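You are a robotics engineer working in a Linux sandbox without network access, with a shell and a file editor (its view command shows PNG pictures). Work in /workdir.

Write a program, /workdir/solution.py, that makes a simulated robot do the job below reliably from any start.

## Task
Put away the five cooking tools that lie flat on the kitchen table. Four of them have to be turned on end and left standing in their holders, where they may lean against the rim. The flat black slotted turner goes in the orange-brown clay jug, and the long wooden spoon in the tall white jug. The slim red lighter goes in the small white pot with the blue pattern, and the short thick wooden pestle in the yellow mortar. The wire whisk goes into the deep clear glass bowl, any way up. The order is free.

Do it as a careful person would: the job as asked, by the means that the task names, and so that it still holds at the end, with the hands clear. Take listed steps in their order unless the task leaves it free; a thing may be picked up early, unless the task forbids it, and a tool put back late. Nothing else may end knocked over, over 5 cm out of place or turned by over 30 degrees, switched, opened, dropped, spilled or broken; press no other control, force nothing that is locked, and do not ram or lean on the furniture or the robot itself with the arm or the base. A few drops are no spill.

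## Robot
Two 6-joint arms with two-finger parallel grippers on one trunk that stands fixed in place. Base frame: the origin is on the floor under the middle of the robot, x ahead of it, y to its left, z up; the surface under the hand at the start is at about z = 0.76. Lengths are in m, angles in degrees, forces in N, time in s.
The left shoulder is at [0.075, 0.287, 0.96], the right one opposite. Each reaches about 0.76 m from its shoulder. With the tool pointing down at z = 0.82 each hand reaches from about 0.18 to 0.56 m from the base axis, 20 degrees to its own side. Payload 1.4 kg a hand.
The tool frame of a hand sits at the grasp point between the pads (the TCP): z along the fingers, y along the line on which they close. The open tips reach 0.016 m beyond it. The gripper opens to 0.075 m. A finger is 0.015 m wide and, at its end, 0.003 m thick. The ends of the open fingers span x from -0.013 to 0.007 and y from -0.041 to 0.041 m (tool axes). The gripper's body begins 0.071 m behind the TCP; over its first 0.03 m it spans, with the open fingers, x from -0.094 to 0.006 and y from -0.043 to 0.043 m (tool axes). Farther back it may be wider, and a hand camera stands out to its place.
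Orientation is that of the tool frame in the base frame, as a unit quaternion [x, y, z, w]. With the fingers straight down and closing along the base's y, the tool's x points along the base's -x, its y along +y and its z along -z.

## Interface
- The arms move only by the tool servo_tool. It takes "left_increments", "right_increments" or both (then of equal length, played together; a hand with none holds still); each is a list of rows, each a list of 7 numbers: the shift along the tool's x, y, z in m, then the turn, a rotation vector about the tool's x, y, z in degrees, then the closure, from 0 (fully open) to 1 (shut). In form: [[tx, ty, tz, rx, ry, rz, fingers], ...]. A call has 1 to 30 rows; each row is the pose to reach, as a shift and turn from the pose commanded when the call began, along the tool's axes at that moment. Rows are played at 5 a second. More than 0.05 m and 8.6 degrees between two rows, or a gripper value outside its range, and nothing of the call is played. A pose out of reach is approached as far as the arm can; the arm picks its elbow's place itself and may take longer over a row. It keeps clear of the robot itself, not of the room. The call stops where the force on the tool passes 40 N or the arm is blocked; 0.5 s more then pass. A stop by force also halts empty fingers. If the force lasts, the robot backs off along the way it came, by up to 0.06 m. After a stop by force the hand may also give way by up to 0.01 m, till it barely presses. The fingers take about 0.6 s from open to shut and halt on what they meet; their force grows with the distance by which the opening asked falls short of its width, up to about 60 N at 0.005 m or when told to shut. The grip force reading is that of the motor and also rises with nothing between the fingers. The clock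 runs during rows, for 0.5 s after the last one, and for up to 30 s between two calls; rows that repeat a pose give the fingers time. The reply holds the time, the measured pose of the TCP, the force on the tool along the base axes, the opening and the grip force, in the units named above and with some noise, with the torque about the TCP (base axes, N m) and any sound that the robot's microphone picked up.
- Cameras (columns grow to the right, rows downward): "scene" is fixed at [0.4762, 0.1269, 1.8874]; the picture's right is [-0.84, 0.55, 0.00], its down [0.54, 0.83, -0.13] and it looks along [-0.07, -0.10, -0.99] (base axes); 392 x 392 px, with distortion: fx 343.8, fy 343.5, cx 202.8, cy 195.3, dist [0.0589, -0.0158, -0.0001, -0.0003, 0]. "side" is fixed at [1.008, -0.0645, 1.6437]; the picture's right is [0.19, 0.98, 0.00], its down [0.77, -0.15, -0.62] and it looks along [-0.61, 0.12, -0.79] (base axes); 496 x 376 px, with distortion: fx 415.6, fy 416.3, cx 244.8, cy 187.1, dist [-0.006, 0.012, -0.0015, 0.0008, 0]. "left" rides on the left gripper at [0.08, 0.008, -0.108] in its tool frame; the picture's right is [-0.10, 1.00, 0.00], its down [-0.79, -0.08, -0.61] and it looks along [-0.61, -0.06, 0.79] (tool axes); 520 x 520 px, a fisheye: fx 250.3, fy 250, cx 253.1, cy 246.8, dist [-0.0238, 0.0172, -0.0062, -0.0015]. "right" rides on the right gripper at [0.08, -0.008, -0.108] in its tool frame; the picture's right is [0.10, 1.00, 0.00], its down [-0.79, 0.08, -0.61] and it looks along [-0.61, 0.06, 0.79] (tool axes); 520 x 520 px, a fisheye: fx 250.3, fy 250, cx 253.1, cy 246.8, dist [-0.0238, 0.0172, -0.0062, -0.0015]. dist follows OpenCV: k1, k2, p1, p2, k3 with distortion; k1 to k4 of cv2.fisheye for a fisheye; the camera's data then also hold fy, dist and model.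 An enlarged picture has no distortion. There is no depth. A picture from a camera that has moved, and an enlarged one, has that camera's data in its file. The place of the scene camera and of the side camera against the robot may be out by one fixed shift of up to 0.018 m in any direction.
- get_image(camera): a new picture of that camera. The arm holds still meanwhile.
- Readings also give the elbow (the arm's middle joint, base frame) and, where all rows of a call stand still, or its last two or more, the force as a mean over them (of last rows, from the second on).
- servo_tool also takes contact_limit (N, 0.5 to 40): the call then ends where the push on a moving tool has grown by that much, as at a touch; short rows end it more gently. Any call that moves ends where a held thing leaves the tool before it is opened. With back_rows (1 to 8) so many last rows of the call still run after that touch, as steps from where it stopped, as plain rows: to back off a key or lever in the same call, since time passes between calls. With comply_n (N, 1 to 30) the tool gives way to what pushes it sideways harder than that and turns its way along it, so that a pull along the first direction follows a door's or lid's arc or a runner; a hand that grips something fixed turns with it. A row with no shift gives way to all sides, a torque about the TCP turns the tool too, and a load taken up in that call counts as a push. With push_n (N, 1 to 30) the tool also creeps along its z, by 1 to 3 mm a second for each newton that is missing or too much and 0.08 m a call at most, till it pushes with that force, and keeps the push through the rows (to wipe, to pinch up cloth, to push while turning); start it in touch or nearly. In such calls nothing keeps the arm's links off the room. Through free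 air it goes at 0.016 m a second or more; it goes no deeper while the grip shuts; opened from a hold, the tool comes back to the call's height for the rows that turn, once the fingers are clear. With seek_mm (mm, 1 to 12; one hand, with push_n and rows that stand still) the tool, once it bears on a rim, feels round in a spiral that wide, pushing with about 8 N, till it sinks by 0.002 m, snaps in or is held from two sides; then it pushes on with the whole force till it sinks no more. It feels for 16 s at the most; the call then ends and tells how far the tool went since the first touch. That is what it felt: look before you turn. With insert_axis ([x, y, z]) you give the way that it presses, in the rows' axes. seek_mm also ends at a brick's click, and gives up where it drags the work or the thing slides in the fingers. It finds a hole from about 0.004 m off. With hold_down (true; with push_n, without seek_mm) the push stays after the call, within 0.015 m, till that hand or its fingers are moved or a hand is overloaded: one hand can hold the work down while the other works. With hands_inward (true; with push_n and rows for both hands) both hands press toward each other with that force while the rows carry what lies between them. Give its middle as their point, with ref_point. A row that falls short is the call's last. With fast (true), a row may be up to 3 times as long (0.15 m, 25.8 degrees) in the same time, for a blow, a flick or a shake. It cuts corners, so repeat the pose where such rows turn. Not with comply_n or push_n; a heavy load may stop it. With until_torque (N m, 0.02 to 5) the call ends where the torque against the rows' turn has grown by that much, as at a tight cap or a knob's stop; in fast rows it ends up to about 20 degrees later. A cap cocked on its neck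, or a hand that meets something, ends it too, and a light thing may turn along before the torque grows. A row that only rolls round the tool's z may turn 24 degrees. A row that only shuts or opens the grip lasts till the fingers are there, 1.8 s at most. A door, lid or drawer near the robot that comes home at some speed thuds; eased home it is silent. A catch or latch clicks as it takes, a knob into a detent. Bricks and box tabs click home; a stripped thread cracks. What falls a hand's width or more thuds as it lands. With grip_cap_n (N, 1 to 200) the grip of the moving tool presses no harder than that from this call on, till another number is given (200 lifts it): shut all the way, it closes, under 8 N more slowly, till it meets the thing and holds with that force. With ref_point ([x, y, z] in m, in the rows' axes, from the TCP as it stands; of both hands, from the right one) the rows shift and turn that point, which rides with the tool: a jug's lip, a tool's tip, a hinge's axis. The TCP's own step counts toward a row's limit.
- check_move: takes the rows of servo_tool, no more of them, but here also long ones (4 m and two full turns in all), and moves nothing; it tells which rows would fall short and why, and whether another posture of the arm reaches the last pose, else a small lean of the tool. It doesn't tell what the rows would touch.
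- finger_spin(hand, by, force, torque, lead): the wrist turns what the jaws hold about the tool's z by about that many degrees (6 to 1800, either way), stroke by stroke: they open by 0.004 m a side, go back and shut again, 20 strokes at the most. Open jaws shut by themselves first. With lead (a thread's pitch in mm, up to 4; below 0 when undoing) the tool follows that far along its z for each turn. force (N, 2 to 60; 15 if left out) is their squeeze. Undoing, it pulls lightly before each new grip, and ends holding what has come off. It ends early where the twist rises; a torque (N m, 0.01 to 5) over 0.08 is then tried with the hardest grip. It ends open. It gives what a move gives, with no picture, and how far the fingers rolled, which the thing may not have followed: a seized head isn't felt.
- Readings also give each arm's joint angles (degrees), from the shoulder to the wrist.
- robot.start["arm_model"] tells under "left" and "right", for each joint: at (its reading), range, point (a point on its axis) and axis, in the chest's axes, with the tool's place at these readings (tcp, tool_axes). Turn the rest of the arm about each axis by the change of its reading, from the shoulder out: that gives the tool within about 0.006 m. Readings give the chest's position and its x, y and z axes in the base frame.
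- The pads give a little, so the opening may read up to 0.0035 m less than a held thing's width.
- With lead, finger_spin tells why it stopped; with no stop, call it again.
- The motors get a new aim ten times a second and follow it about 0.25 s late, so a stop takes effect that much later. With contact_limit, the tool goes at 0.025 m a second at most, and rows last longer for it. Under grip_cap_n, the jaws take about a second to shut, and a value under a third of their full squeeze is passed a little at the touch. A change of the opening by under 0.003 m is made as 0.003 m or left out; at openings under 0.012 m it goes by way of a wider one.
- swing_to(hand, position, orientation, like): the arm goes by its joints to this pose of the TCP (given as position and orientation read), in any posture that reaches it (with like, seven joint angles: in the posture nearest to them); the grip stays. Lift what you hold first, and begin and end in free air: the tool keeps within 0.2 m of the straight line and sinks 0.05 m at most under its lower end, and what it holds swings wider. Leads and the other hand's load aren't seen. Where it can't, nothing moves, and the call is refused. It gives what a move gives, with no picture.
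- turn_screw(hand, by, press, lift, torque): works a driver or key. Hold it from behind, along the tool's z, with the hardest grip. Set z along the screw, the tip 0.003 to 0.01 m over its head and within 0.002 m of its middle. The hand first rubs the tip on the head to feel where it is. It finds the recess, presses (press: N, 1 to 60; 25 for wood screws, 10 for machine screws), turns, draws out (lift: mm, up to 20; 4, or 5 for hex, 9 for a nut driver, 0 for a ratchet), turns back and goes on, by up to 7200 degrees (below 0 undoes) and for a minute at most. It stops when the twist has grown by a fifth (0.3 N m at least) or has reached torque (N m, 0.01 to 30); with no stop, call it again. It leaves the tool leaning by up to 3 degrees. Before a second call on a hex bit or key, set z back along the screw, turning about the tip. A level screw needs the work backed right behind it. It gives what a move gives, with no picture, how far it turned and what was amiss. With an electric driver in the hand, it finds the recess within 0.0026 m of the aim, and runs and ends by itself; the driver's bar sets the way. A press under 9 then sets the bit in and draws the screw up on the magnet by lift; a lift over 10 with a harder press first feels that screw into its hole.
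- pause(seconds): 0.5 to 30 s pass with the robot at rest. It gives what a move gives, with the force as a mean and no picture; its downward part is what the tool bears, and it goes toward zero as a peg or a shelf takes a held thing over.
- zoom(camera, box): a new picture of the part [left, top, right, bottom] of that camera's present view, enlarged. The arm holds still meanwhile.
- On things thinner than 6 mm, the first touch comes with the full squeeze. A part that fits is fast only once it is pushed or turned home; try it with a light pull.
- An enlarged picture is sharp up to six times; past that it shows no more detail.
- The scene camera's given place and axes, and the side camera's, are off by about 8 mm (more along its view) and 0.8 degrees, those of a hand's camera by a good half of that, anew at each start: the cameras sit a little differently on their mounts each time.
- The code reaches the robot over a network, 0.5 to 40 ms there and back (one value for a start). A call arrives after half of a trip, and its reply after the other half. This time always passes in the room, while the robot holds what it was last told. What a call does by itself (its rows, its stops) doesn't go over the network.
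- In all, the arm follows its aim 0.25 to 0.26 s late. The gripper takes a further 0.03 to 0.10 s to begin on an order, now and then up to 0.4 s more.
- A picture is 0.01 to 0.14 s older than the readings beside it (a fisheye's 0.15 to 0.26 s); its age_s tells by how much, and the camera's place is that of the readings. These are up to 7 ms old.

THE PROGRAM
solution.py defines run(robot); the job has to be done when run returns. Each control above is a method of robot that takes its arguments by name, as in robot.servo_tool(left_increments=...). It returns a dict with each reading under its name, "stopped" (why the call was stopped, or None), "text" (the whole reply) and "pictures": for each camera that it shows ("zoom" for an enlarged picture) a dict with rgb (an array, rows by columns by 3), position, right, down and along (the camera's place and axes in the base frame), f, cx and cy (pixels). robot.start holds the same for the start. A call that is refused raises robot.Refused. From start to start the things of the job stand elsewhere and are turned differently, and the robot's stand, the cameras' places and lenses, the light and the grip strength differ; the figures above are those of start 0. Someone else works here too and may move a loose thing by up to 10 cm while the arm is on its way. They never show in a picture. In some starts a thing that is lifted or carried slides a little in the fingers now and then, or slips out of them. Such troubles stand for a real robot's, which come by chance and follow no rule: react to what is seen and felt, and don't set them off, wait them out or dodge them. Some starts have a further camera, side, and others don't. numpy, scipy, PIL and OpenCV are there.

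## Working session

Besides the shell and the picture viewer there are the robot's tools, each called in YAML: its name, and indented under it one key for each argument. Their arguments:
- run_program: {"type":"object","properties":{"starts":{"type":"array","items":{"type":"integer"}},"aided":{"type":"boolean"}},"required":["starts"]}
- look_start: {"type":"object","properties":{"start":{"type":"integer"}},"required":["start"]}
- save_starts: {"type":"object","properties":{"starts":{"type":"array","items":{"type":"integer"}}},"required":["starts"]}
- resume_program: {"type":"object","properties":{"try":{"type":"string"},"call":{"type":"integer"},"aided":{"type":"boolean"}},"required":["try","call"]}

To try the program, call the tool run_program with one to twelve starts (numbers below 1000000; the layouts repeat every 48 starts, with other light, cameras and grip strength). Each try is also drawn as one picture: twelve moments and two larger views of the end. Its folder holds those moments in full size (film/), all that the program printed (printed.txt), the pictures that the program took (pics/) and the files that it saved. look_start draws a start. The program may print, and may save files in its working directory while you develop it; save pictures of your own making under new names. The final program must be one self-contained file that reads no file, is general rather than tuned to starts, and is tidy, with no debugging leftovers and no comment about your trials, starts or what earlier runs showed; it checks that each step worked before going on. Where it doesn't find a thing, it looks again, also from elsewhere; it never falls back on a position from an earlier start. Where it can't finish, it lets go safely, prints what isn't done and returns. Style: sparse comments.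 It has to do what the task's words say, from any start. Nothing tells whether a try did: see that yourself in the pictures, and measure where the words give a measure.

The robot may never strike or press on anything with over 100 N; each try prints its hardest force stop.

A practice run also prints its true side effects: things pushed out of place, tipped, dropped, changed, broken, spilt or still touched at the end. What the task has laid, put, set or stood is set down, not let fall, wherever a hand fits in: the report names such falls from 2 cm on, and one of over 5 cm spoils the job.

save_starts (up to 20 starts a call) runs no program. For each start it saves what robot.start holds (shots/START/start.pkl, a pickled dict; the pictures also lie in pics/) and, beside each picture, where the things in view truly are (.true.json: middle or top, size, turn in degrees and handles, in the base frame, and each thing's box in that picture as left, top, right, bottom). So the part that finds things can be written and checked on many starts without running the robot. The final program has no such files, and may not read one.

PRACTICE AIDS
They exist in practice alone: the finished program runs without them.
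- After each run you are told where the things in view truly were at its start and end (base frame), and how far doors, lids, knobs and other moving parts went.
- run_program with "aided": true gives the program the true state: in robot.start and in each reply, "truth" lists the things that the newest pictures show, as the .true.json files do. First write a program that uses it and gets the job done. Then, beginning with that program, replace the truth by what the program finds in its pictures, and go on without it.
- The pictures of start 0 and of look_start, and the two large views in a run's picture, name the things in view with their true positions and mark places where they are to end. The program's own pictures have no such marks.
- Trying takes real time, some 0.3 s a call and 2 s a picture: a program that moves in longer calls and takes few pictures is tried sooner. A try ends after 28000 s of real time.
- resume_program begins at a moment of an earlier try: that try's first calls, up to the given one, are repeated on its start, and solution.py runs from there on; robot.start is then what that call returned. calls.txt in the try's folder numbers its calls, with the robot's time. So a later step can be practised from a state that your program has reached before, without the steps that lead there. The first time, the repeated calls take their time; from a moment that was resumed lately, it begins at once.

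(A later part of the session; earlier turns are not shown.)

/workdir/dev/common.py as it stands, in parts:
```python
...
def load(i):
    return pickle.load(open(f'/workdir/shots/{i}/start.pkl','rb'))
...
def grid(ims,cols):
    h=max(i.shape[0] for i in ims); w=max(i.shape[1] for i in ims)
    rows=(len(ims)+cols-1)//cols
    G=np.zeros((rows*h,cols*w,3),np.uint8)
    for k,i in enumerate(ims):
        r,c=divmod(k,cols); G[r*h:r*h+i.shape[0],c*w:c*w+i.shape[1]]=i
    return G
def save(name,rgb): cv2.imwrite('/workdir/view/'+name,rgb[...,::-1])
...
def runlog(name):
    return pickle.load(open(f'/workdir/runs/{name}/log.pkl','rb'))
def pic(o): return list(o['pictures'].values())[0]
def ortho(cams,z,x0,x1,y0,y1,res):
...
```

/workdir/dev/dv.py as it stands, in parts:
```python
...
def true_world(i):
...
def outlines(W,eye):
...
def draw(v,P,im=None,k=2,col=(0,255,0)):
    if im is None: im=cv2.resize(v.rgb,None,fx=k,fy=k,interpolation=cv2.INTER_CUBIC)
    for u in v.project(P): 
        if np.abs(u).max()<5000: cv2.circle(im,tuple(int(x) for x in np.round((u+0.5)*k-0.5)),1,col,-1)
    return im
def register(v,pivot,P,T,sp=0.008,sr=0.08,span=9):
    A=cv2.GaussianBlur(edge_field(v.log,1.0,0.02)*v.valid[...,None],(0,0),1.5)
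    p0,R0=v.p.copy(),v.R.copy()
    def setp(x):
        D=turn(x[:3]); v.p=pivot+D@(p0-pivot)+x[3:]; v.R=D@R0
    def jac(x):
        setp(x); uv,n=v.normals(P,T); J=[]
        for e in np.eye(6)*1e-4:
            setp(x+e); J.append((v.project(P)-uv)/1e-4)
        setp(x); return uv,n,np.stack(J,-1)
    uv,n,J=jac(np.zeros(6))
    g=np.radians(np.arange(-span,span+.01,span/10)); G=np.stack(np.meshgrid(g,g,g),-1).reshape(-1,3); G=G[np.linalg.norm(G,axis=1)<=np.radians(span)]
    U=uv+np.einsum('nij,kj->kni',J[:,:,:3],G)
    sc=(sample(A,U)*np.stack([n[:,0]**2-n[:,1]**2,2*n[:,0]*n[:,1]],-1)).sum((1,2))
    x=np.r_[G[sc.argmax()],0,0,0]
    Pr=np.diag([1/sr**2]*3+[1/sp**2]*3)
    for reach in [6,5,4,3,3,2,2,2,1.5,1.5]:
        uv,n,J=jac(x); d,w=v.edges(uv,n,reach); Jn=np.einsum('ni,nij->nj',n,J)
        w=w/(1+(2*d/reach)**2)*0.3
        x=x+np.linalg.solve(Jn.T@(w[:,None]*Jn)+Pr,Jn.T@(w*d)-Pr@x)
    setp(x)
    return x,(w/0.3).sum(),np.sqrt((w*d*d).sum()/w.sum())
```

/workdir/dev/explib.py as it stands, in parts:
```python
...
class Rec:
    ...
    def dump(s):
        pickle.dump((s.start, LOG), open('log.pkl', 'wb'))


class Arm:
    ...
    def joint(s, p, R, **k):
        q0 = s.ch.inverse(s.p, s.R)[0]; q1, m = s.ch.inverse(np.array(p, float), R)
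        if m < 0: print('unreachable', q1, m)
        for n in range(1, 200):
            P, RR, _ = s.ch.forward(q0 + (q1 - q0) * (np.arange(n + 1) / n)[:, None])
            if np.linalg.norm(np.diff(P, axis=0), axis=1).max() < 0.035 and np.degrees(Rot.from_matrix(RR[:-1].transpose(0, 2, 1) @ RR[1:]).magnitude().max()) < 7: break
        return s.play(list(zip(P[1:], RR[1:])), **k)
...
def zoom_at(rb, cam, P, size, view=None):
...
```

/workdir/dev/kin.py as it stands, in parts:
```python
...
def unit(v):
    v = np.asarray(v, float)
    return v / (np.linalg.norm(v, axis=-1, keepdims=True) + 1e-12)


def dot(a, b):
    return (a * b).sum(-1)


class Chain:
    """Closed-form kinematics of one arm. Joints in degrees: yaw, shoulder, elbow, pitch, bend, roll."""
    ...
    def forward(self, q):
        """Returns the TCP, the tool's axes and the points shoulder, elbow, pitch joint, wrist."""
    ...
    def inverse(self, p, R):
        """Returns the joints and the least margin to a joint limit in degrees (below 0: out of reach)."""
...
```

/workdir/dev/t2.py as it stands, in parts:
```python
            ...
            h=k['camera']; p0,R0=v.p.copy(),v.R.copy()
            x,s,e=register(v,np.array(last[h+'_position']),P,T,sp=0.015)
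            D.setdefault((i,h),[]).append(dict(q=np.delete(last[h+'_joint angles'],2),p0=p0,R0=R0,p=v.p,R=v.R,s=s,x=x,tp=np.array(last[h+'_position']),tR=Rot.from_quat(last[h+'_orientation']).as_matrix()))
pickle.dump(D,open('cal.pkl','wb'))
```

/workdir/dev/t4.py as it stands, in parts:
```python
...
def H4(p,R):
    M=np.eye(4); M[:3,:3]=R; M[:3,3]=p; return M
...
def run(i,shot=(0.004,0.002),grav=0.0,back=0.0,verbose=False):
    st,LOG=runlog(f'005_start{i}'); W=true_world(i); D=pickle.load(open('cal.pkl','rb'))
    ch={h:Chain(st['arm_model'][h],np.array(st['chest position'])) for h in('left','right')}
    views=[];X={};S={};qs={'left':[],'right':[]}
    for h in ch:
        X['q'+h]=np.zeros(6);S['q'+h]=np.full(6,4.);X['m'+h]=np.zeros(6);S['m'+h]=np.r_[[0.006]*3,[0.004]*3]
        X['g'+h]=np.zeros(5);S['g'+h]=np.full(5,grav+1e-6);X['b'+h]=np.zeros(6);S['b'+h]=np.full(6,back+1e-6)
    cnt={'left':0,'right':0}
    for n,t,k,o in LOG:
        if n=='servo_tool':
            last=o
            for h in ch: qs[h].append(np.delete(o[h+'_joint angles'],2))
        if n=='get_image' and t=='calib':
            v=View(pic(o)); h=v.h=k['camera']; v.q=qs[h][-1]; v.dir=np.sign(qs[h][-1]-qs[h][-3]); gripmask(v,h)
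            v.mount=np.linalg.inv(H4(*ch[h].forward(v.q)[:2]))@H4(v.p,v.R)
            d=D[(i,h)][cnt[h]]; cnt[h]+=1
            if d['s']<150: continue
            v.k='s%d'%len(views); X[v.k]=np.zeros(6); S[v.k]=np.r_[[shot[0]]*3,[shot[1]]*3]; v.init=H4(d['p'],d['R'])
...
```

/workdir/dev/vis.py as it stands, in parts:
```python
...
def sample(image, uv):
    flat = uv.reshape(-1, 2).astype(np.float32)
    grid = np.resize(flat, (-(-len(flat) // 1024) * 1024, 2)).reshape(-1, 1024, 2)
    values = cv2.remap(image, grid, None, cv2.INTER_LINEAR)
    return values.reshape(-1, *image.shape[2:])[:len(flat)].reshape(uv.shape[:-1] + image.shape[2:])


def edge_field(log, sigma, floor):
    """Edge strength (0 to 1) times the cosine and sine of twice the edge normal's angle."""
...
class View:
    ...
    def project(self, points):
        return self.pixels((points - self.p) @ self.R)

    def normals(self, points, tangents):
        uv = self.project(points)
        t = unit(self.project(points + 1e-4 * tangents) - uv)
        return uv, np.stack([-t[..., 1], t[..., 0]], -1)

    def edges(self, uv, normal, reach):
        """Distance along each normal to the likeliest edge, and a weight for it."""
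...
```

View /workdir/view/g.png

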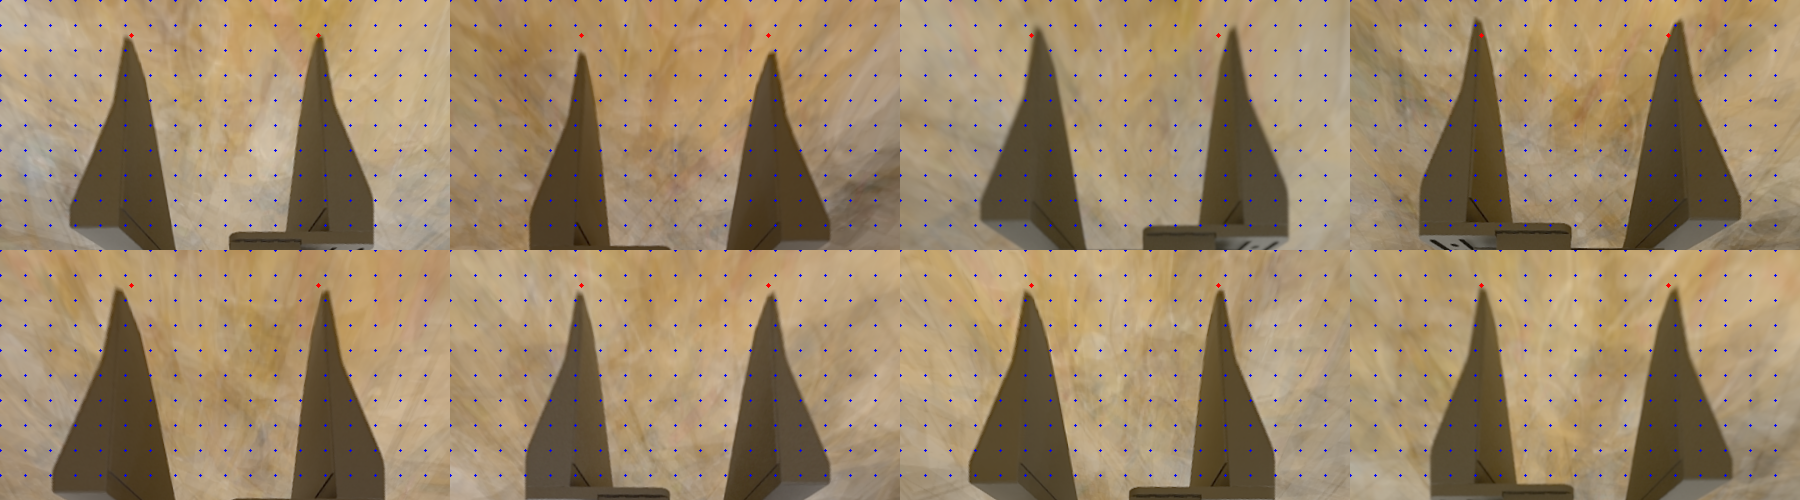

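```bash
cd /workdir/dev; cat > t6.py <<'E'
from t4 import *
outer=np.array([[5,39,16.5],[5,41,14],[5,43,0],[5,45,-10],[5,61,-52],[5,61,-60]],float)/1000
inner=np.array([[3,37.5,16],[-8,37.5,13],[-20,37.5,0],[-45,37.5,-20],[-75,37.5,-45]],float)/1000
def pts(poly):
    P=[];T=[];Wt=[]
    for k,(a,b) in enumerate(zip(poly,poly[1:])):
        n=max(2,int(np.linalg.norm(b-a)/0.002))
        for t in (np.arange(n)+.5)/n:
            w=np.zeros(len(poly)); w[k]=1-t; w[k+1]=t
            P.append(a+t*(b-a));T.append(unit(b-a));Wt.append(w)
    return np.array(P),np.array(T),np.array(Wt)
V=[]
for i in range(60):
    s=load(i)
    for h in('left','right'):
        v=View(s['pictures'][h]); M=np.linalg.inv(H4(s[h+'_position'],Rot.from_quat(s[h+'_orientation']).as_matrix()))@H4(v.p,v.R); v.p0,v.R0=M[:3,3],M[:3,:3]; V.append(v)
for it in range(5):
    Po,To,Wo=pts(outer);Pi,Ti,Wi=pts(inner); m=np.array([1,-1,1])
    P=np.r_[Po,Po*m,Pi,Pi*m];T=np.r_[To,To*m,Ti,Ti*m]
    no,ni=len(outer),len(inner); H=np.eye(2*no+ni)*1e5; g=np.zeros(2*no+ni); xs=[]
    for v in V:
        v.p,v.R=v.p0,v.R0
        x,s,e=register(v,np.array([0.08,0,-0.108])+0*v.p,P,T,sp=0.005,sr=0.05,span=5) if it==0 else (0,0,0)
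        A=cv2.GaussianBlur(edge_field(v.log,1.0,0.05),(0,0),1.2); v.p,v.R=v.p0,v.R0
        uv,n=v.normals(P,T); J=np.stack([(v.project(P-e*1e-5)-uv)/1e-5 for e in v.R.T],-1)
        gr=np.arange(-0.012,0.0121,0.001); G=np.stack(np.meshgrid(gr,gr,gr[::3]),-1).reshape(-1,3)
        sc=(sample(A,uv+np.einsum('nij,kj->kni',J,G))*np.stack([n[:,0]**2-n[:,1]**2,2*n[:,0]*n[:,1]],-1)).sum((1,2))
        v.p=v.p0+v.R@G[sc.argmax()]
        for reach in [4,3,2,2]:
            uv,n=v.normals(P,T); Jp=np.stack([dot(v.project(P+e*1e-5)-uv,n)/1e-5 for e in np.eye(3)],-1)
            d,w=v.edges(uv,n,reach); v.p=v.p-np.linalg.solve(Jp.T@(w[:,None]*Jp)+np.eye(3)*1e4,Jp.T@(w*d))
        d,w=v.edges(*v.normals(P,T),4); w=w/(1+d*d/4)
        B=np.zeros((len(P),2*no+ni)); a=len(Po); b=len(Pi)
        B[:a,:no]=Wo*Jp[:a,1:2]; B[a:2*a,:no]=-Wo*Jp[a:2*a,1:2]; B[:2*a,no:2*no]=np.r_[Wo,Wo]*Jp[:2*a,2:3]*(np.arange(no)<2); B[2*a:,2*no:]=np.r_[Wi,Wi]*Jp[2*a:,0:1]
        H+=B.T@(w[:,None]*B); g+=B.T@(w*d); xs.append(np.r_[v.p-v.p0,w.mean()/1000])
    dx=np.linalg.solve(H,g); xs=np.array(xs); med=np.median(xs,0)
    outer[:,1]+=dx[:no]; outer[:,2]+=dx[no:2*no]; inner[:,0]+=dx[2*no:]
    outer[:,[0,2]]-=med[[0,2]]; inner[:,[0,2]]-=med[[0,2]]
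    print(med*1000,xs.std(0)*1000,np.percentile(xs[:,3],5)*1000)
print(outer*1000,inner*1000)
XS=pickle.load(open('X.pkl','rb'))[0]
st,LOG=runlog('004_start0'); ch=Chain(st['arm_model']['left'],np.array(st['chest position'])); ims=[]
W=true_world(0); v=View(st['pictures']['scene']); O=outlines(W,v.p); p0,R0=v.p.copy(),v.R.copy()
register(v,np.array([0.5,0,0.8]),np.vstack([a for a,b in O.values()]),np.vstack([b for a,b in O.values()]),sp=0.02,span=3)
for n,t,k,o in LOG:
    if n=='servo_tool': last=o
    if n=='zoom' and t=='gripper' and k['camera']=='scene' and len(ims)<2:
        z=View(pic(o)); z.p,z.R=v.p,v.R; p,R,_=ch.forward(np.delete(last['left_joint angles'],2)+XS['qleft'])
        A,Z=np.meshgrid(np.arange(-0.12,0.12,0.0005),np.arange(-0.30,0.04,0.0005),indexing='ij')
        Q=np.stack([0*A-0.044,A,Z],-1) if not ims else np.stack([A,0*A,Z],-1)
        im=(255*(sample(z.rgb,z.project(p+Q@R.T))/255)**0.6).astype(np.uint8); print((z.p-p)@R)
        for y in range(0,im.shape[0],40):
            for x in range(0,im.shape[1],40): cv2.circle(im,(x,y),2,(255,0,0) if x==600 or y==240 else (0,0,255),-1)
        ims.append(im)
ims.append(cv2.resize(draw(V[-1],P)[300:900,100:950],(680,480)))
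save('g.png',grid(ims,3))
E
python3 t6.py
```

```text
[-0.2  0.5  2.7  0.5] [4.  2.8 4.8 0. ] 0.4764684364962209
[-0.3  0.5  0.7  0.6] [4.1 2.8 4.8 0. ] 0.5257565491424451
[-0.3  0.5  0.7  0.6] [4.  2.7 4.8 0. ] 0.5725808182718867
[-0.1  0.5  0.3  0.6] [4.  2.7 4.8 0. ] 0.5845341393054182
[-0.1  0.5  0.3  0.6] [4.  2.7 4.8 0. ] 0.5876834609716752
[[  6.1  39.4  12.1]
 [  6.1  40.    9.4]
 [  6.1  42.4  -4.6]
 [  6.1  44.5 -14.6]
 [  6.1  61.9 -56.6]
 [  6.1  60.4 -64.6]] [[ -7.5  37.5  11.4]
 [-10.5  37.5   8.4]
 [-21.3  37.5  -4.6]
 [-32.4  37.5 -24.6]
 [-72.4  37.5 -49.6]]
[-0.8  0.  -0.1]
[-0.  -0.8 -0.1]
```

View /workdir/view/g.png

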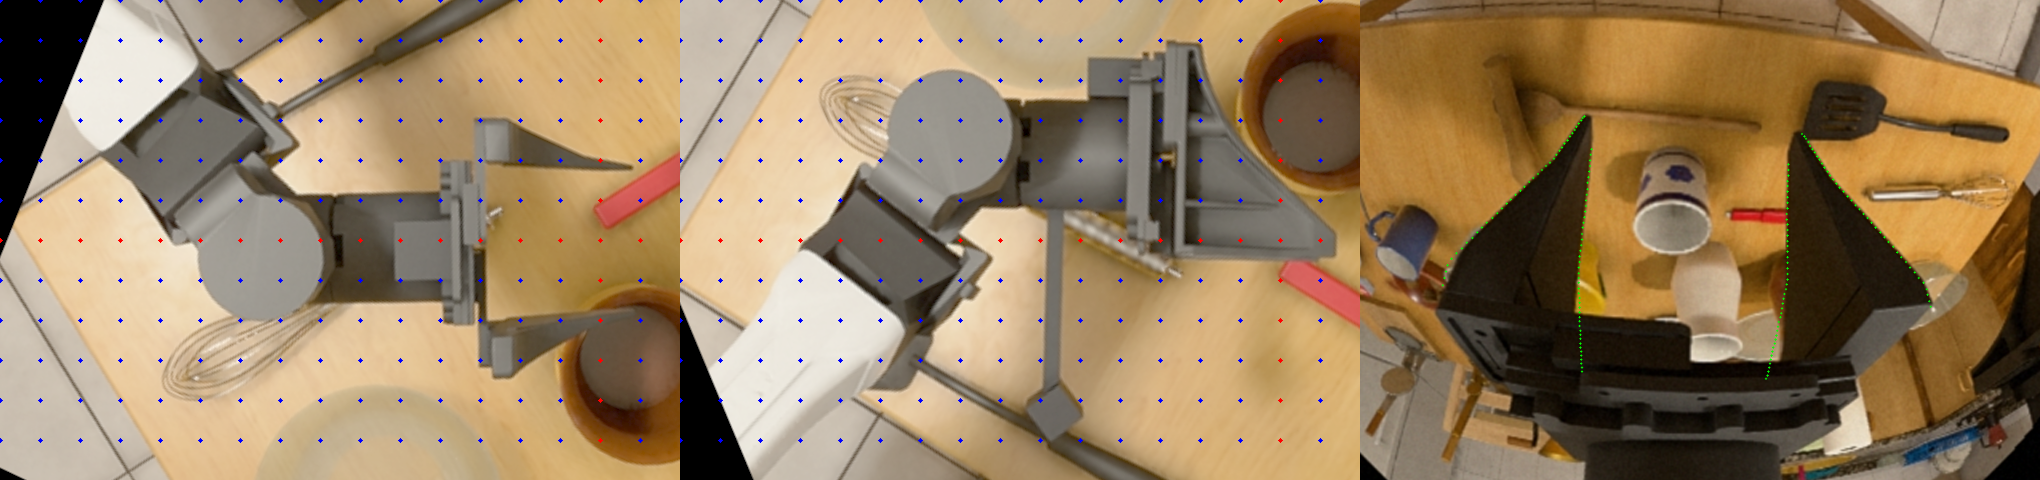

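```bash
cd /workdir/dev; cat > t7.py <<'E'
from dv import *
st=load(0); ch=Chain(st['arm_model']['left'],np.array(st['chest position']))
def frame(z, x):
    z = unit(z); x = unit(np.array(x, float) - z * dot(z, np.array(x, float)))
    return np.stack([x, np.cross(z, x), z], -1)
Q=[[-75,0,85,65,90,0]]
for p,z,x in [((0.32,0.30,1.02),(0.3,-0.1,-1),(-1,0,0)),((0.42,0.22,1.02),(0.3,-0.1,-1),(0,1,0)),((0.44,0.10,1.03),(0.35,-0.2,-1),(-0.5,-1,0)),((0.50,0.10,1.08),(1,-0.35,-0.9),(0,0,-1)),((0.38,0.02,1.05),(0.8,0.15,-1),(0,0,-1)),((0.26,0.33,1.08),(0.7,-0.75,-0.55),(0,0,-1))]:
    q,m=ch.inverse(np.array(p),frame(z,x)); print(q.round(),m); Q.append(q.round())
Q.append(Q[0]); Q=np.array(Q)
for a,b in zip(Q,Q[1:]):
    p,R,pts=ch.forward(a+(b-a)*np.linspace(0,1,30)[:,None]); print(p[:,2].min().round(3)*1000,(p+R@[0.086,0,-0.113])[:,2].min()*1000,p[:,0].min()*1000,pts[:,1,0].min()*1000)
E
python3 t7.py
```

```text
[ -4.  -8. 102.  69.  83.  -2.] 18.879774768497754
[ 19.   8.  89.  66.  90. -72.] 22.108859047756354
[21. 16. 79. 63. 87. 84.] 24.727253764421988
[26. 14. 78. 39. 95.  4.] 49.193094459738866
[ 50.  21.  67.  70. 123.  53.] 17.98618407177102
[-47. -20. 109.  98.  28. -98.] -9.649564016739404
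1022.9999999999999 1104.4389949366055 148.3385036857499 43.3837046474245
1016.9999999999999 1101.829099561516 320.574081374004 43.3837046474245
1010.9999999999999 1089.2603305584953 398.5130468603385 113.72895959193372
1030.0 1085.0826375859608 439.8489278632823 135.45680370685605
1049.0 1083.3342621810073 376.8933030849787 133.75116877707555
1044.0 1059.2138644949973 259.0865092467468 12.153130068490045
1058.0 1059.2138644949973 148.3385036857499 12.153130068490045
```

```bash
cd /workdir/dev; cat > e3.py <<'E'

PARK = [-75, 0, 85, 65, 90, 0]
SURVEY = [[-10, -20, 108, 55, 50, -35], [-4, -8, 102, 69, 83, -2], [19, 8, 89, 66, 90, -72], [50, 21, 67, 70, 123, 53], [26, 14, 78, 39, 95, 4], [21, 16, 79, 63, 87, 84]]

def go(a, q):
    a.joint(*a.ch.forward(q)[:2])

def run(robot):
    rb = Rec(robot)
    L, Rr = Arm(rb, 'left'), Arm(rb, 'right')
    go(L, PARK); go(Rr, PARK)
    rb.tag = 'tile'
    rb.get_image(camera='scene')
    for x in (0.39, 0.71):
        for y in (-0.34, 0.02, 0.38):
            zoom_at(rb, 'scene', [x, y, 0.78], 0.5)
    rb.tag = 'side'
    if 'side' in rb.start['pictures']:
        for y in (-0.2, 0.2): zoom_at(rb, 'side', [0.52, y, 0.8], 0.65)
    rb.tag = 'calib'
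    for a in (L, Rr):
        for q in SURVEY:
            go(a, q)
            rb.get_image(camera=a.h)
        go(a, PARK)
    rb.dump()
E
cat kin.py explib.py e3.py > ../solution.py
```

```text
(no output)
```

run_program:
  starts: [97,102,105,106,108,109,136,137,138,140,141,143]

```text
start 97: the program ran to its end; ended at 54 s after 37 calls; force stops 0; side effects: none; picture: runs/006_start97/film.png
truly, at the start (base frame, m): pestle middle [0.466, -0.302, 0.783], turned -84.0 degrees; mortar top [0.738, -0.263, 0.774], turned 12.0 degrees; turner middle [0.43, 0.174, 0.77], turned 95.0 degrees; clay jug top [0.717, 0.108, 0.765], turned 6.0 degrees; wooden spoon middle [0.453, -0.18, 0.77], turned -91.0 degrees; lighter middle [0.595, 0.017, 0.766], turned 0.0 degrees; lighter pot top [0.545, -0.118, 0.765], turned -103.0 degrees; whisk middle [0.539, 0.266, 0.787], turned 90.0 degrees; glass bowl middle [0.688, 0.385, 0.796], turned 8.0 degrees; blue and white pot middle [0.545, -0.118, 0.808], turned -103.0 degrees
truly, at the end (base frame, m): pestle middle [0.466, -0.302, 0.783], turned -84.0 degrees; mortar top [0.738, -0.263, 0.774], turned 12.0 degrees; turner middle [0.43, 0.174, 0.77], turned 95.0 degrees; clay jug top [0.717, 0.108, 0.765], turned 6.0 degrees; wooden spoon middle [0.453, -0.18, 0.77], turned -91.0 degrees; lighter middle [0.595, 0.017, 0.766], turned 0.0 degrees; lighter pot top [0.545, -0.118, 0.765], turned -103.0 degrees; whisk middle [0.539, 0.266, 0.787], turned 90.0 degrees; glass bowl middle [0.688, 0.385, 0.796], turned 8.0 degrees

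start 102: the program ran to its end; ended at 55 s after 37 calls; force stops 0; side effects: none; picture: runs/006_start102/film.png
truly, at the start (base frame, m): pestle middle [0.307, -0.28, 0.783], turned -95.0 degrees; mortar top [0.554, -0.302, 0.774], turned -105.0 degrees; turner middle [0.306, 0.227, 0.77], turned 86.0 degrees; clay jug top [0.61, 0.04, 0.765], turned -90.0 degrees; wooden spoon middle [0.316, -0.158, 0.77], turned -102.0 degrees; milk jug top [0.6, -0.115, 0.765], turned -60.0 degrees; lighter middle [0.495, -0.033, 0.766], turned 0.0 degrees; lighter pot top [0.42, -0.101, 0.765], turned -2.0 degrees; whisk middle [0.471, 0.22, 0.787], turned -81.0 degrees; glass bowl middle [0.659, 0.296, 0.796], turned 98.0 degrees; blue and white pot middle [0.42, -0.101, 0.808], turned -2.0 degrees; clay jug middle [0.626, 0.04, 0.843], turned -90.0 degrees; milk jug middle [0.606, -0.126, 0.835], turned -60.0 degrees; mortar middle [0.554, -0.302, 0.804], turned -105.0 degrees
truly, at the end (base frame, m): pestle middle [0.307, -0.28, 0.783], turned -95.0 degrees; mortar top [0.554, -0.302, 0.774], turned -105.0 degrees; turner middle [0.306, 0.227, 0.77], turned 86.0 degrees; clay jug top [0.61, 0.04, 0.765], turned -90.0 degrees; wooden spoon middle [0.316, -0.158, 0.77], turned -102.0 degrees; milk jug top [0.6, -0.115, 0.765], turned -60.0 degrees; lighter middle [0.495, -0.033, 0.766], turned 0.0 degrees; lighter pot top [0.42, -0.101, 0.765], turned -2.0 degrees; whisk middle [0.471, 0.22, 0.787], turned -81.0 degrees; glass bowl middle [0.659, 0.296, 0.796], turned 98.0 degrees

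start 105: the program ran to its end; ended at 53 s after 37 calls; force stops 0; side effects: none; picture: runs/006_start105/film.png
truly, at the start (base frame, m): pestle middle [0.579, -0.184, 0.783], turned 9.0 degrees; mortar top [0.701, -0.249, 0.774], turned -83.0 degrees; turner middle [0.43, 0.18, 0.77], turned -90.0 degrees; clay jug top [0.685, 0.082, 0.765], turned -2.0 degrees; wooden spoon middle [0.458, -0.21, 0.77], turned 5.0 degrees; milk jug top [0.7, -0.056, 0.765], turned -18.0 degrees; lighter middle [0.595, 0.017, 0.766], turned 0.0 degrees; lighter pot top [0.494, -0.055, 0.765], turned 151.0 degrees; whisk middle [0.53, 0.25, 0.787], turned -90.0 degrees; glass bowl middle [0.691, 0.369, 0.796], turned 105.0 degrees; blue and white pot middle [0.494, -0.055, 0.808], turned 151.0 degrees
truly, at the end (base frame, m): pestle middle [0.579, -0.184, 0.783], turned 9.0 degrees; mortar top [0.701, -0.249, 0.774], turned -83.0 degrees; turner middle [0.43, 0.18, 0.77], turned -90.0 degrees; clay jug top [0.685, 0.082, 0.765], turned -2.0 degrees; wooden spoon middle [0.458, -0.21, 0.77], turned 5.0 degrees; milk jug top [0.7, -0.056, 0.765], turned -18.0 degrees; lighter middle [0.595, 0.017, 0.766], turned 0.0 degrees; lighter pot top [0.494, -0.055, 0.765], turned 151.0 degrees; whisk middle [0.53, 0.25, 0.787], turned -90.0 degrees; glass bowl middle [0.691, 0.369, 0.796], turned 105.0 degrees

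start 106: the program ran to its end; ended at 54 s after 37 calls; force stops 0; side effects: none; picture: runs/006_start106/film.png
truly, at the start (base frame, m): pestle middle [0.416, -0.302, 0.783], turned -84.0 degrees; mortar top [0.607, -0.242, 0.774], turned -173.0 degrees; turner middle [0.369, 0.21, 0.77], turned 101.0 degrees; clay jug top [0.677, 0.132, 0.765], turned 74.0 degrees; wooden spoon middle [0.403, -0.18, 0.77], turned -91.0 degrees; lighter middle [0.545, 0.017, 0.766], turned 0.0 degrees; lighter pot top [0.515, -0.107, 0.765], turned -89.0 degrees; whisk middle [0.48, 0.25, 0.787], turned -90.0 degrees; glass bowl middle [0.683, 0.374, 0.796], turned 98.0 degrees; blue and white pot middle [0.515, -0.107, 0.808], turned -89.0 degrees; mug middle [0.62, -0.542, 0.806], turned -130.0 degrees; water glass middle [0.64, -0.4, 0.808], turned -90.0 degrees
truly, at the end (base frame, m): pestle middle [0.416, -0.302, 0.783], turned -84.0 degrees; mortar top [0.607, -0.242, 0.774], turned -173.0 degrees; turner middle [0.369, 0.21, 0.77], turned 101.0 degrees; clay jug top [0.677, 0.132, 0.765], turned 74.0 degrees; wooden spoon middle [0.403, -0.18, 0.77], turned -91.0 degrees; lighter middle [0.545, 0.017, 0.766], turned 0.0 degrees; lighter pot top [0.515, -0.107, 0.765], turned -89.0 degrees; whisk middle [0.48, 0.25, 0.787], turned -90.0 degrees; glass bowl middle [0.683, 0.374, 0.796], turned 98.0 degrees

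start 108: the program ran to its end; ended at 54 s after 37 calls; force stops 0; side effects: none; picture: runs/006_start108/film.png
truly, at the start (base frame, m): pestle middle [0.466, -0.302, 0.783], turned -84.0 degrees; mortar top [0.646, -0.26, 0.774], turned -88.0 degrees; turner middle [0.43, 0.18, 0.77], turned -90.0 degrees; clay jug top [0.71, 0.09, 0.765], turned -90.0 degrees; wooden spoon middle [0.453, -0.18, 0.77], turned -91.0 degrees; milk jug top [0.751, -0.11, 0.765], turned 32.0 degrees; lighter middle [0.595, 0.017, 0.766], turned 0.0 degrees; lighter pot top [0.592, -0.112, 0.765], turned -75.0 degrees; whisk middle [0.54, 0.125, 0.787], turned 91.0 degrees; glass bowl middle [0.7, 0.27, 0.796], turned -90.0 degrees
truly, at the end (base frame, m): pestle middle [0.466, -0.302, 0.783], turned -84.0 degrees; mortar top [0.646, -0.26, 0.774], turned -88.0 degrees; turner middle [0.43, 0.18, 0.77], turned -90.0 degrees; clay jug top [0.71, 0.09, 0.765], turned -90.0 degrees; wooden spoon middle [0.453, -0.18, 0.77], turned -91.0 degrees; milk jug top [0.751, -0.11, 0.765], turned 32.0 degrees; lighter middle [0.595, 0.017, 0.766], turned 0.0 degrees; lighter pot top [0.592, -0.112, 0.765], turned -75.0 degrees; whisk middle [0.54, 0.125, 0.787], turned 91.0 degrees; glass bowl middle [0.7, 0.27, 0.796], turned -90.0 degrees

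start 109: the program ran to its end; ended at 54 s after 37 calls; force stops 0; side effects: none; picture: runs/006_start109/film.png
truly, at the start (base frame, m): pestle middle [0.416, -0.352, 0.783], turned -84.0 degrees; mortar top [0.685, -0.304, 0.774], turned 178.0 degrees; turner middle [0.363, 0.16, 0.77], turned -99.0 degrees; clay jug top [0.647, 0.011, 0.765], turned -159.0 degrees; wooden spoon middle [0.403, -0.23, 0.77], turned -91.0 degrees; milk jug top [0.658, -0.16, 0.765], turned 3.0 degrees; lighter middle [0.545, -0.033, 0.766], turned 0.0 degrees; lighter pot top [0.501, -0.254, 0.765], turned 133.0 degrees; whisk middle [0.48, 0.2, 0.787], turned -90.0 degrees; glass bowl middle [0.722, 0.315, 0.796], turned -172.0 degrees; blue and white pot middle [0.501, -0.254, 0.808], turned 133.0 degrees; clay jug middle [0.653, -0.004, 0.843], turned -159.0 degrees
truly, at the end (base frame, m): pestle middle [0.416, -0.352, 0.783], turned -84.0 degrees; mortar top [0.685, -0.304, 0.774], turned 178.0 degrees; turner middle [0.363, 0.16, 0.77], turned -99.0 degrees; clay jug top [0.647, 0.011, 0.765], turned -159.0 degrees; wooden spoon middle [0.403, -0.23, 0.77], turned -91.0 degrees; milk jug top [0.658, -0.16, 0.765], turned 3.0 degrees; lighter middle [0.545, -0.033, 0.766], turned 0.0 degrees; lighter pot top [0.501, -0.254, 0.765], turned 133.0 degrees; whisk middle [0.48, 0.2, 0.787], turned -90.0 degrees; glass bowl middle [0.722, 0.315, 0.796], turned -172.0 degrees

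start 136: the program ran to its end; ended at 54 s after 37 calls; force stops 0; side effects: none; picture: runs/006_start136/film.png
truly, at the start (base frame, m): pestle middle [0.466, -0.352, 0.783], turned -84.0 degrees; mortar top [0.67, -0.321, 0.774], turned -85.0 degrees; turner middle [0.43, 0.13, 0.77], turned -90.0 degrees; clay jug top [0.681, 0.015, 0.765], turned -92.0 degrees; wooden spoon middle [0.453, -0.23, 0.77], turned -91.0 degrees; milk jug top [0.778, -0.176, 0.765], turned -174.0 degrees; lighter middle [0.595, -0.033, 0.766], turned 0.0 degrees; lighter pot top [0.534, -0.193, 0.765], turned 0.0 degrees; whisk middle [0.531, 0.149, 0.787], turned -90.0 degrees; glass bowl middle [0.738, 0.321, 0.796], turned -11.0 degrees; blue and white pot middle [0.534, -0.193, 0.808], turned 0.0 degrees
truly, at the end (base frame, m): pestle middle [0.466, -0.352, 0.783], turned -84.0 degrees; mortar top [0.67, -0.321, 0.774], turned -85.0 degrees; turner middle [0.43, 0.13, 0.77], turned -90.0 degrees; clay jug top [0.681, 0.015, 0.765], turned -92.0 degrees; wooden spoon middle [0.453, -0.23, 0.77], turned -91.0 degrees; milk jug top [0.778, -0.176, 0.765], turned -174.0 degrees; lighter middle [0.595, -0.033, 0.766], turned 0.0 degrees; lighter pot top [0.534, -0.193, 0.765], turned 0.0 degrees; whisk middle [0.531, 0.149, 0.787], turned -90.0 degrees; glass bowl middle [0.738, 0.321, 0.796], turned -11.0 degrees

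start 137: the program ran to its end; ended at 54 s after 37 calls; force stops 0; side effects: none; picture: runs/006_start137/film.png
truly, at the start (base frame, m): pestle middle [0.552, -0.323, 0.776], turned 151.0 degrees; mortar top [0.659, -0.25, 0.774], turned 102.0 degrees; turner middle [0.303, 0.19, 0.77], turned 81.0 degrees; clay jug top [0.595, 0.12, 0.765], turned -167.0 degrees; wooden spoon middle [0.357, -0.225, 0.768], turned -7.0 degrees; milk jug top [0.613, -0.075, 0.765], turned -152.0 degrees; lighter middle [0.495, 0.017, 0.766], turned 0.0 degrees; lighter pot top [0.454, -0.093, 0.765], turned 75.0 degrees; whisk middle [0.423, 0.258, 0.787], turned 83.0 degrees; glass bowl middle [0.592, 0.344, 0.796], turned 94.0 degrees; blue and white pot middle [0.454, -0.093, 0.808], turned 75.0 degrees; mug middle [0.57, -0.542, 0.806], turned -130.0 degrees; clay jug middle [0.599, 0.104, 0.843], turned -167.0 degrees; water glass middle [0.59, -0.4, 0.808], turned -90.0 degrees; milk jug middle [0.602, -0.081, 0.835], turned -152.0 degrees
truly, at the end (base frame, m): pestle middle [0.552, -0.323, 0.776], turned 151.0 degrees; mortar top [0.659, -0.25, 0.774], turned 102.0 degrees; turner middle [0.303, 0.19, 0.77], turned 81.0 degrees; clay jug top [0.595, 0.12, 0.765], turned -167.0 degrees; wooden spoon middle [0.357, -0.225, 0.768], turned -7.0 degrees; milk jug top [0.613, -0.075, 0.765], turned -152.0 degrees; lighter middle [0.495, 0.017, 0.766], turned 0.0 degrees; lighter pot top [0.454, -0.093, 0.765], turned 75.0 degrees; whisk middle [0.423, 0.258, 0.787], turned 83.0 degrees; glass bowl middle [0.592, 0.344, 0.796], turned 94.0 degrees

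start 138: the program ran to its end; ended at 57 s after 37 calls; force stops 0; side effects: none; picture: runs/006_start138/film.png
truly, at the start (base frame, m): pestle middle [0.416, -0.302, 0.783], turned -84.0 degrees; mortar top [0.722, -0.259, 0.774], turned -83.0 degrees; turner middle [0.386, 0.219, 0.77], turned -85.0 degrees; clay jug top [0.628, 0.063, 0.765], turned -88.0 degrees; wooden spoon middle [0.403, -0.18, 0.77], turned -91.0 degrees; milk jug top [0.67, -0.07, 0.765], turned -90.0 degrees; lighter middle [0.545, 0.017, 0.766], turned 0.0 degrees; lighter pot top [0.497, -0.149, 0.765], turned 87.0 degrees; whisk middle [0.522, 0.259, 0.787], turned 90.0 degrees; glass bowl middle [0.751, 0.378, 0.796], turned -81.0 degrees; blue and white pot middle [0.497, -0.149, 0.808], turned 87.0 degrees; clay jug middle [0.644, 0.063, 0.843], turned -88.0 degrees
truly, at the end (base frame, m): pestle middle [0.416, -0.302, 0.783], turned -84.0 degrees; mortar top [0.722, -0.259, 0.774], turned -83.0 degrees; turner middle [0.386, 0.219, 0.77], turned -85.0 degrees; clay jug top [0.628, 0.063, 0.765], turned -88.0 degrees; wooden spoon middle [0.403, -0.18, 0.77], turned -91.0 degrees; milk jug top [0.67, -0.07, 0.765], turned -90.0 degrees; lighter middle [0.545, 0.017, 0.766], turned 0.0 degrees; lighter pot top [0.497, -0.149, 0.765], turned 87.0 degrees; whisk middle [0.522, 0.259, 0.787], turned 90.0 degrees; glass bowl middle [0.751, 0.378, 0.796], turned -81.0 degrees

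start 140: the program ran to its end; ended at 56 s after 37 calls; force stops 0; side effects: none; picture: runs/006_start140/film.png
truly, at the start (base frame, m): pestle middle [0.366, -0.252, 0.783], turned -84.0 degrees; mortar top [0.553, -0.185, 0.774], turned 92.0 degrees; turner middle [0.295, 0.286, 0.77], turned 88.0 degrees; clay jug top [0.593, 0.141, 0.765], turned -176.0 degrees; wooden spoon middle [0.353, -0.13, 0.77], turned -91.0 degrees; milk jug top [0.661, -0.032, 0.765], turned -168.0 degrees; lighter middle [0.495, 0.067, 0.766], turned 0.0 degrees; lighter pot top [0.48, -0.04, 0.765], turned -90.0 degrees; whisk middle [0.441, 0.316, 0.787], turned -82.0 degrees; glass bowl middle [0.6, 0.32, 0.796], turned -90.0 degrees; blue and white pot middle [0.48, -0.04, 0.808], turned -90.0 degrees; mortar middle [0.553, -0.185, 0.804], turned 92.0 degrees; clay jug middle [0.594, 0.125, 0.843], turned -176.0 degrees; milk jug middle [0.649, -0.035, 0.835], turned -168.0 degrees
truly, at the end (base frame, m): pestle middle [0.366, -0.252, 0.783], turned -84.0 degrees; mortar top [0.553, -0.185, 0.774], turned 92.0 degrees; turner middle [0.295, 0.286, 0.77], turned 88.0 degrees; clay jug top [0.593, 0.141, 0.765], turned -176.0 degrees; wooden spoon middle [0.353, -0.13, 0.77], turned -91.0 degrees; milk jug top [0.661, -0.032, 0.765], turned -168.0 degrees; lighter middle [0.495, 0.067, 0.766], turned 0.0 degrees; lighter pot top [0.48, -0.04, 0.765], turned -90.0 degrees; whisk middle [0.441, 0.316, 0.787], turned -82.0 degrees; glass bowl middle [0.6, 0.32, 0.796], turned -90.0 degrees

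start 141: the program ran to its end; ended at 54 s after 37 calls; force stops 0; side effects: none; picture: runs/006_start141/film.png
truly, at the start (base frame, m): pestle middle [0.416, -0.352, 0.783], turned -84.0 degrees; mortar top [0.732, -0.318, 0.774], turned 88.0 degrees; turner middle [0.354, 0.155, 0.77], turned -98.0 degrees; clay jug top [0.681, 0.056, 0.765], turned 101.0 degrees; wooden spoon middle [0.403, -0.23, 0.77], turned -91.0 degrees; milk jug top [0.646, -0.152, 0.765], turned 6.0 degrees; lighter middle [0.545, -0.033, 0.766], turned 0.0 degrees; lighter pot top [0.489, -0.254, 0.765], turned 160.0 degrees; whisk middle [0.469, 0.172, 0.787], turned 94.0 degrees; glass bowl middle [0.647, 0.294, 0.796], turned -81.0 degrees; blue and white pot middle [0.489, -0.254, 0.808], turned 160.0 degrees; milk jug middle [0.658, -0.151, 0.835], turned 6.0 degrees
truly, at the end (base frame, m): pestle middle [0.416, -0.352, 0.783], turned -84.0 degrees; mortar top [0.732, -0.318, 0.774], turned 88.0 degrees; turner middle [0.354, 0.155, 0.77], turned -98.0 degrees; clay jug top [0.681, 0.056, 0.765], turned 101.0 degrees; wooden spoon middle [0.403, -0.23, 0.77], turned -91.0 degrees; milk jug top [0.646, -0.152, 0.765], turned 6.0 degrees; lighter middle [0.545, -0.033, 0.766], turned 0.0 degrees; lighter pot top [0.489, -0.254, 0.765], turned 160.0 degrees; whisk middle [0.469, 0.172, 0.787], turned 94.0 degrees; glass bowl middle [0.647, 0.294, 0.796], turned -81.0 degrees

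start 143: the program ran to its end; ended at 56 s after 37 calls; force stops 0; side effects: none; picture: runs/006_start143/film.png
truly, at the start (base frame, m): pestle middle [0.416, -0.302, 0.783], turned -84.0 degrees; mortar top [0.695, -0.266, 0.774], turned -84.0 degrees; turner middle [0.413, 0.176, 0.77], turned 89.0 degrees; clay jug top [0.669, 0.113, 0.765], turned -11.0 degrees; wooden spoon middle [0.403, -0.18, 0.77], turned -91.0 degrees; milk jug top [0.663, -0.085, 0.765], turned 92.0 degrees; lighter middle [0.545, 0.017, 0.766], turned 0.0 degrees; lighter pot top [0.531, -0.142, 0.765], turned -38.0 degrees; whisk middle [0.517, 0.355, 0.787], turned 98.0 degrees; glass bowl middle [0.747, 0.371, 0.796], turned 82.0 degrees; blue and white pot middle [0.531, -0.142, 0.808], turned -38.0 degrees
truly, at the end (base frame, m): pestle middle [0.416, -0.302, 0.783], turned -84.0 degrees; mortar top [0.695, -0.266, 0.774], turned -84.0 degrees; turner middle [0.413, 0.176, 0.77], turned 89.0 degrees; clay jug top [0.669, 0.113, 0.765], turned -11.0 degrees; wooden spoon middle [0.403, -0.18, 0.77], turned -91.0 degrees; milk jug top [0.663, -0.085, 0.765], turned 92.0 degrees; lighter middle [0.545, 0.017, 0.766], turned 0.0 degrees; lighter pot top [0.531, -0.142, 0.765], turned -38.0 degrees; whisk middle [0.517, 0.355, 0.787], turned 98.0 degrees; glass bowl middle [0.747, 0.371, 0.796], turned 82.0 degrees
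```

```bash
cd /workdir/dev; df -h /workdir | tail -1; du -sh ../runs; python3 -c "
from common import *
ims=[]
for i in [97, 102, 105, 106, 108, 109, 136, 137, 138, 140, 141, 143]:
    st,LOG=runlog(f'006_start{i}')
    cams=[pic(o) for n,t,k,o in LOG if n=='zoom' and t=='tile']
    im=ortho(cams,0.77,0.18,0.92,-0.52,0.55,0.002); cv2.putText(im,str(i)+('S' if 'side' in st['pictures'] else ''),(5,20),0,0.7,(255,0,0),2); ims.append(im)
save('g.png',grid(ims,3))
"
```

```text
/dev/vda        252G  2.2G   80G   3% /
519M	../runs
```

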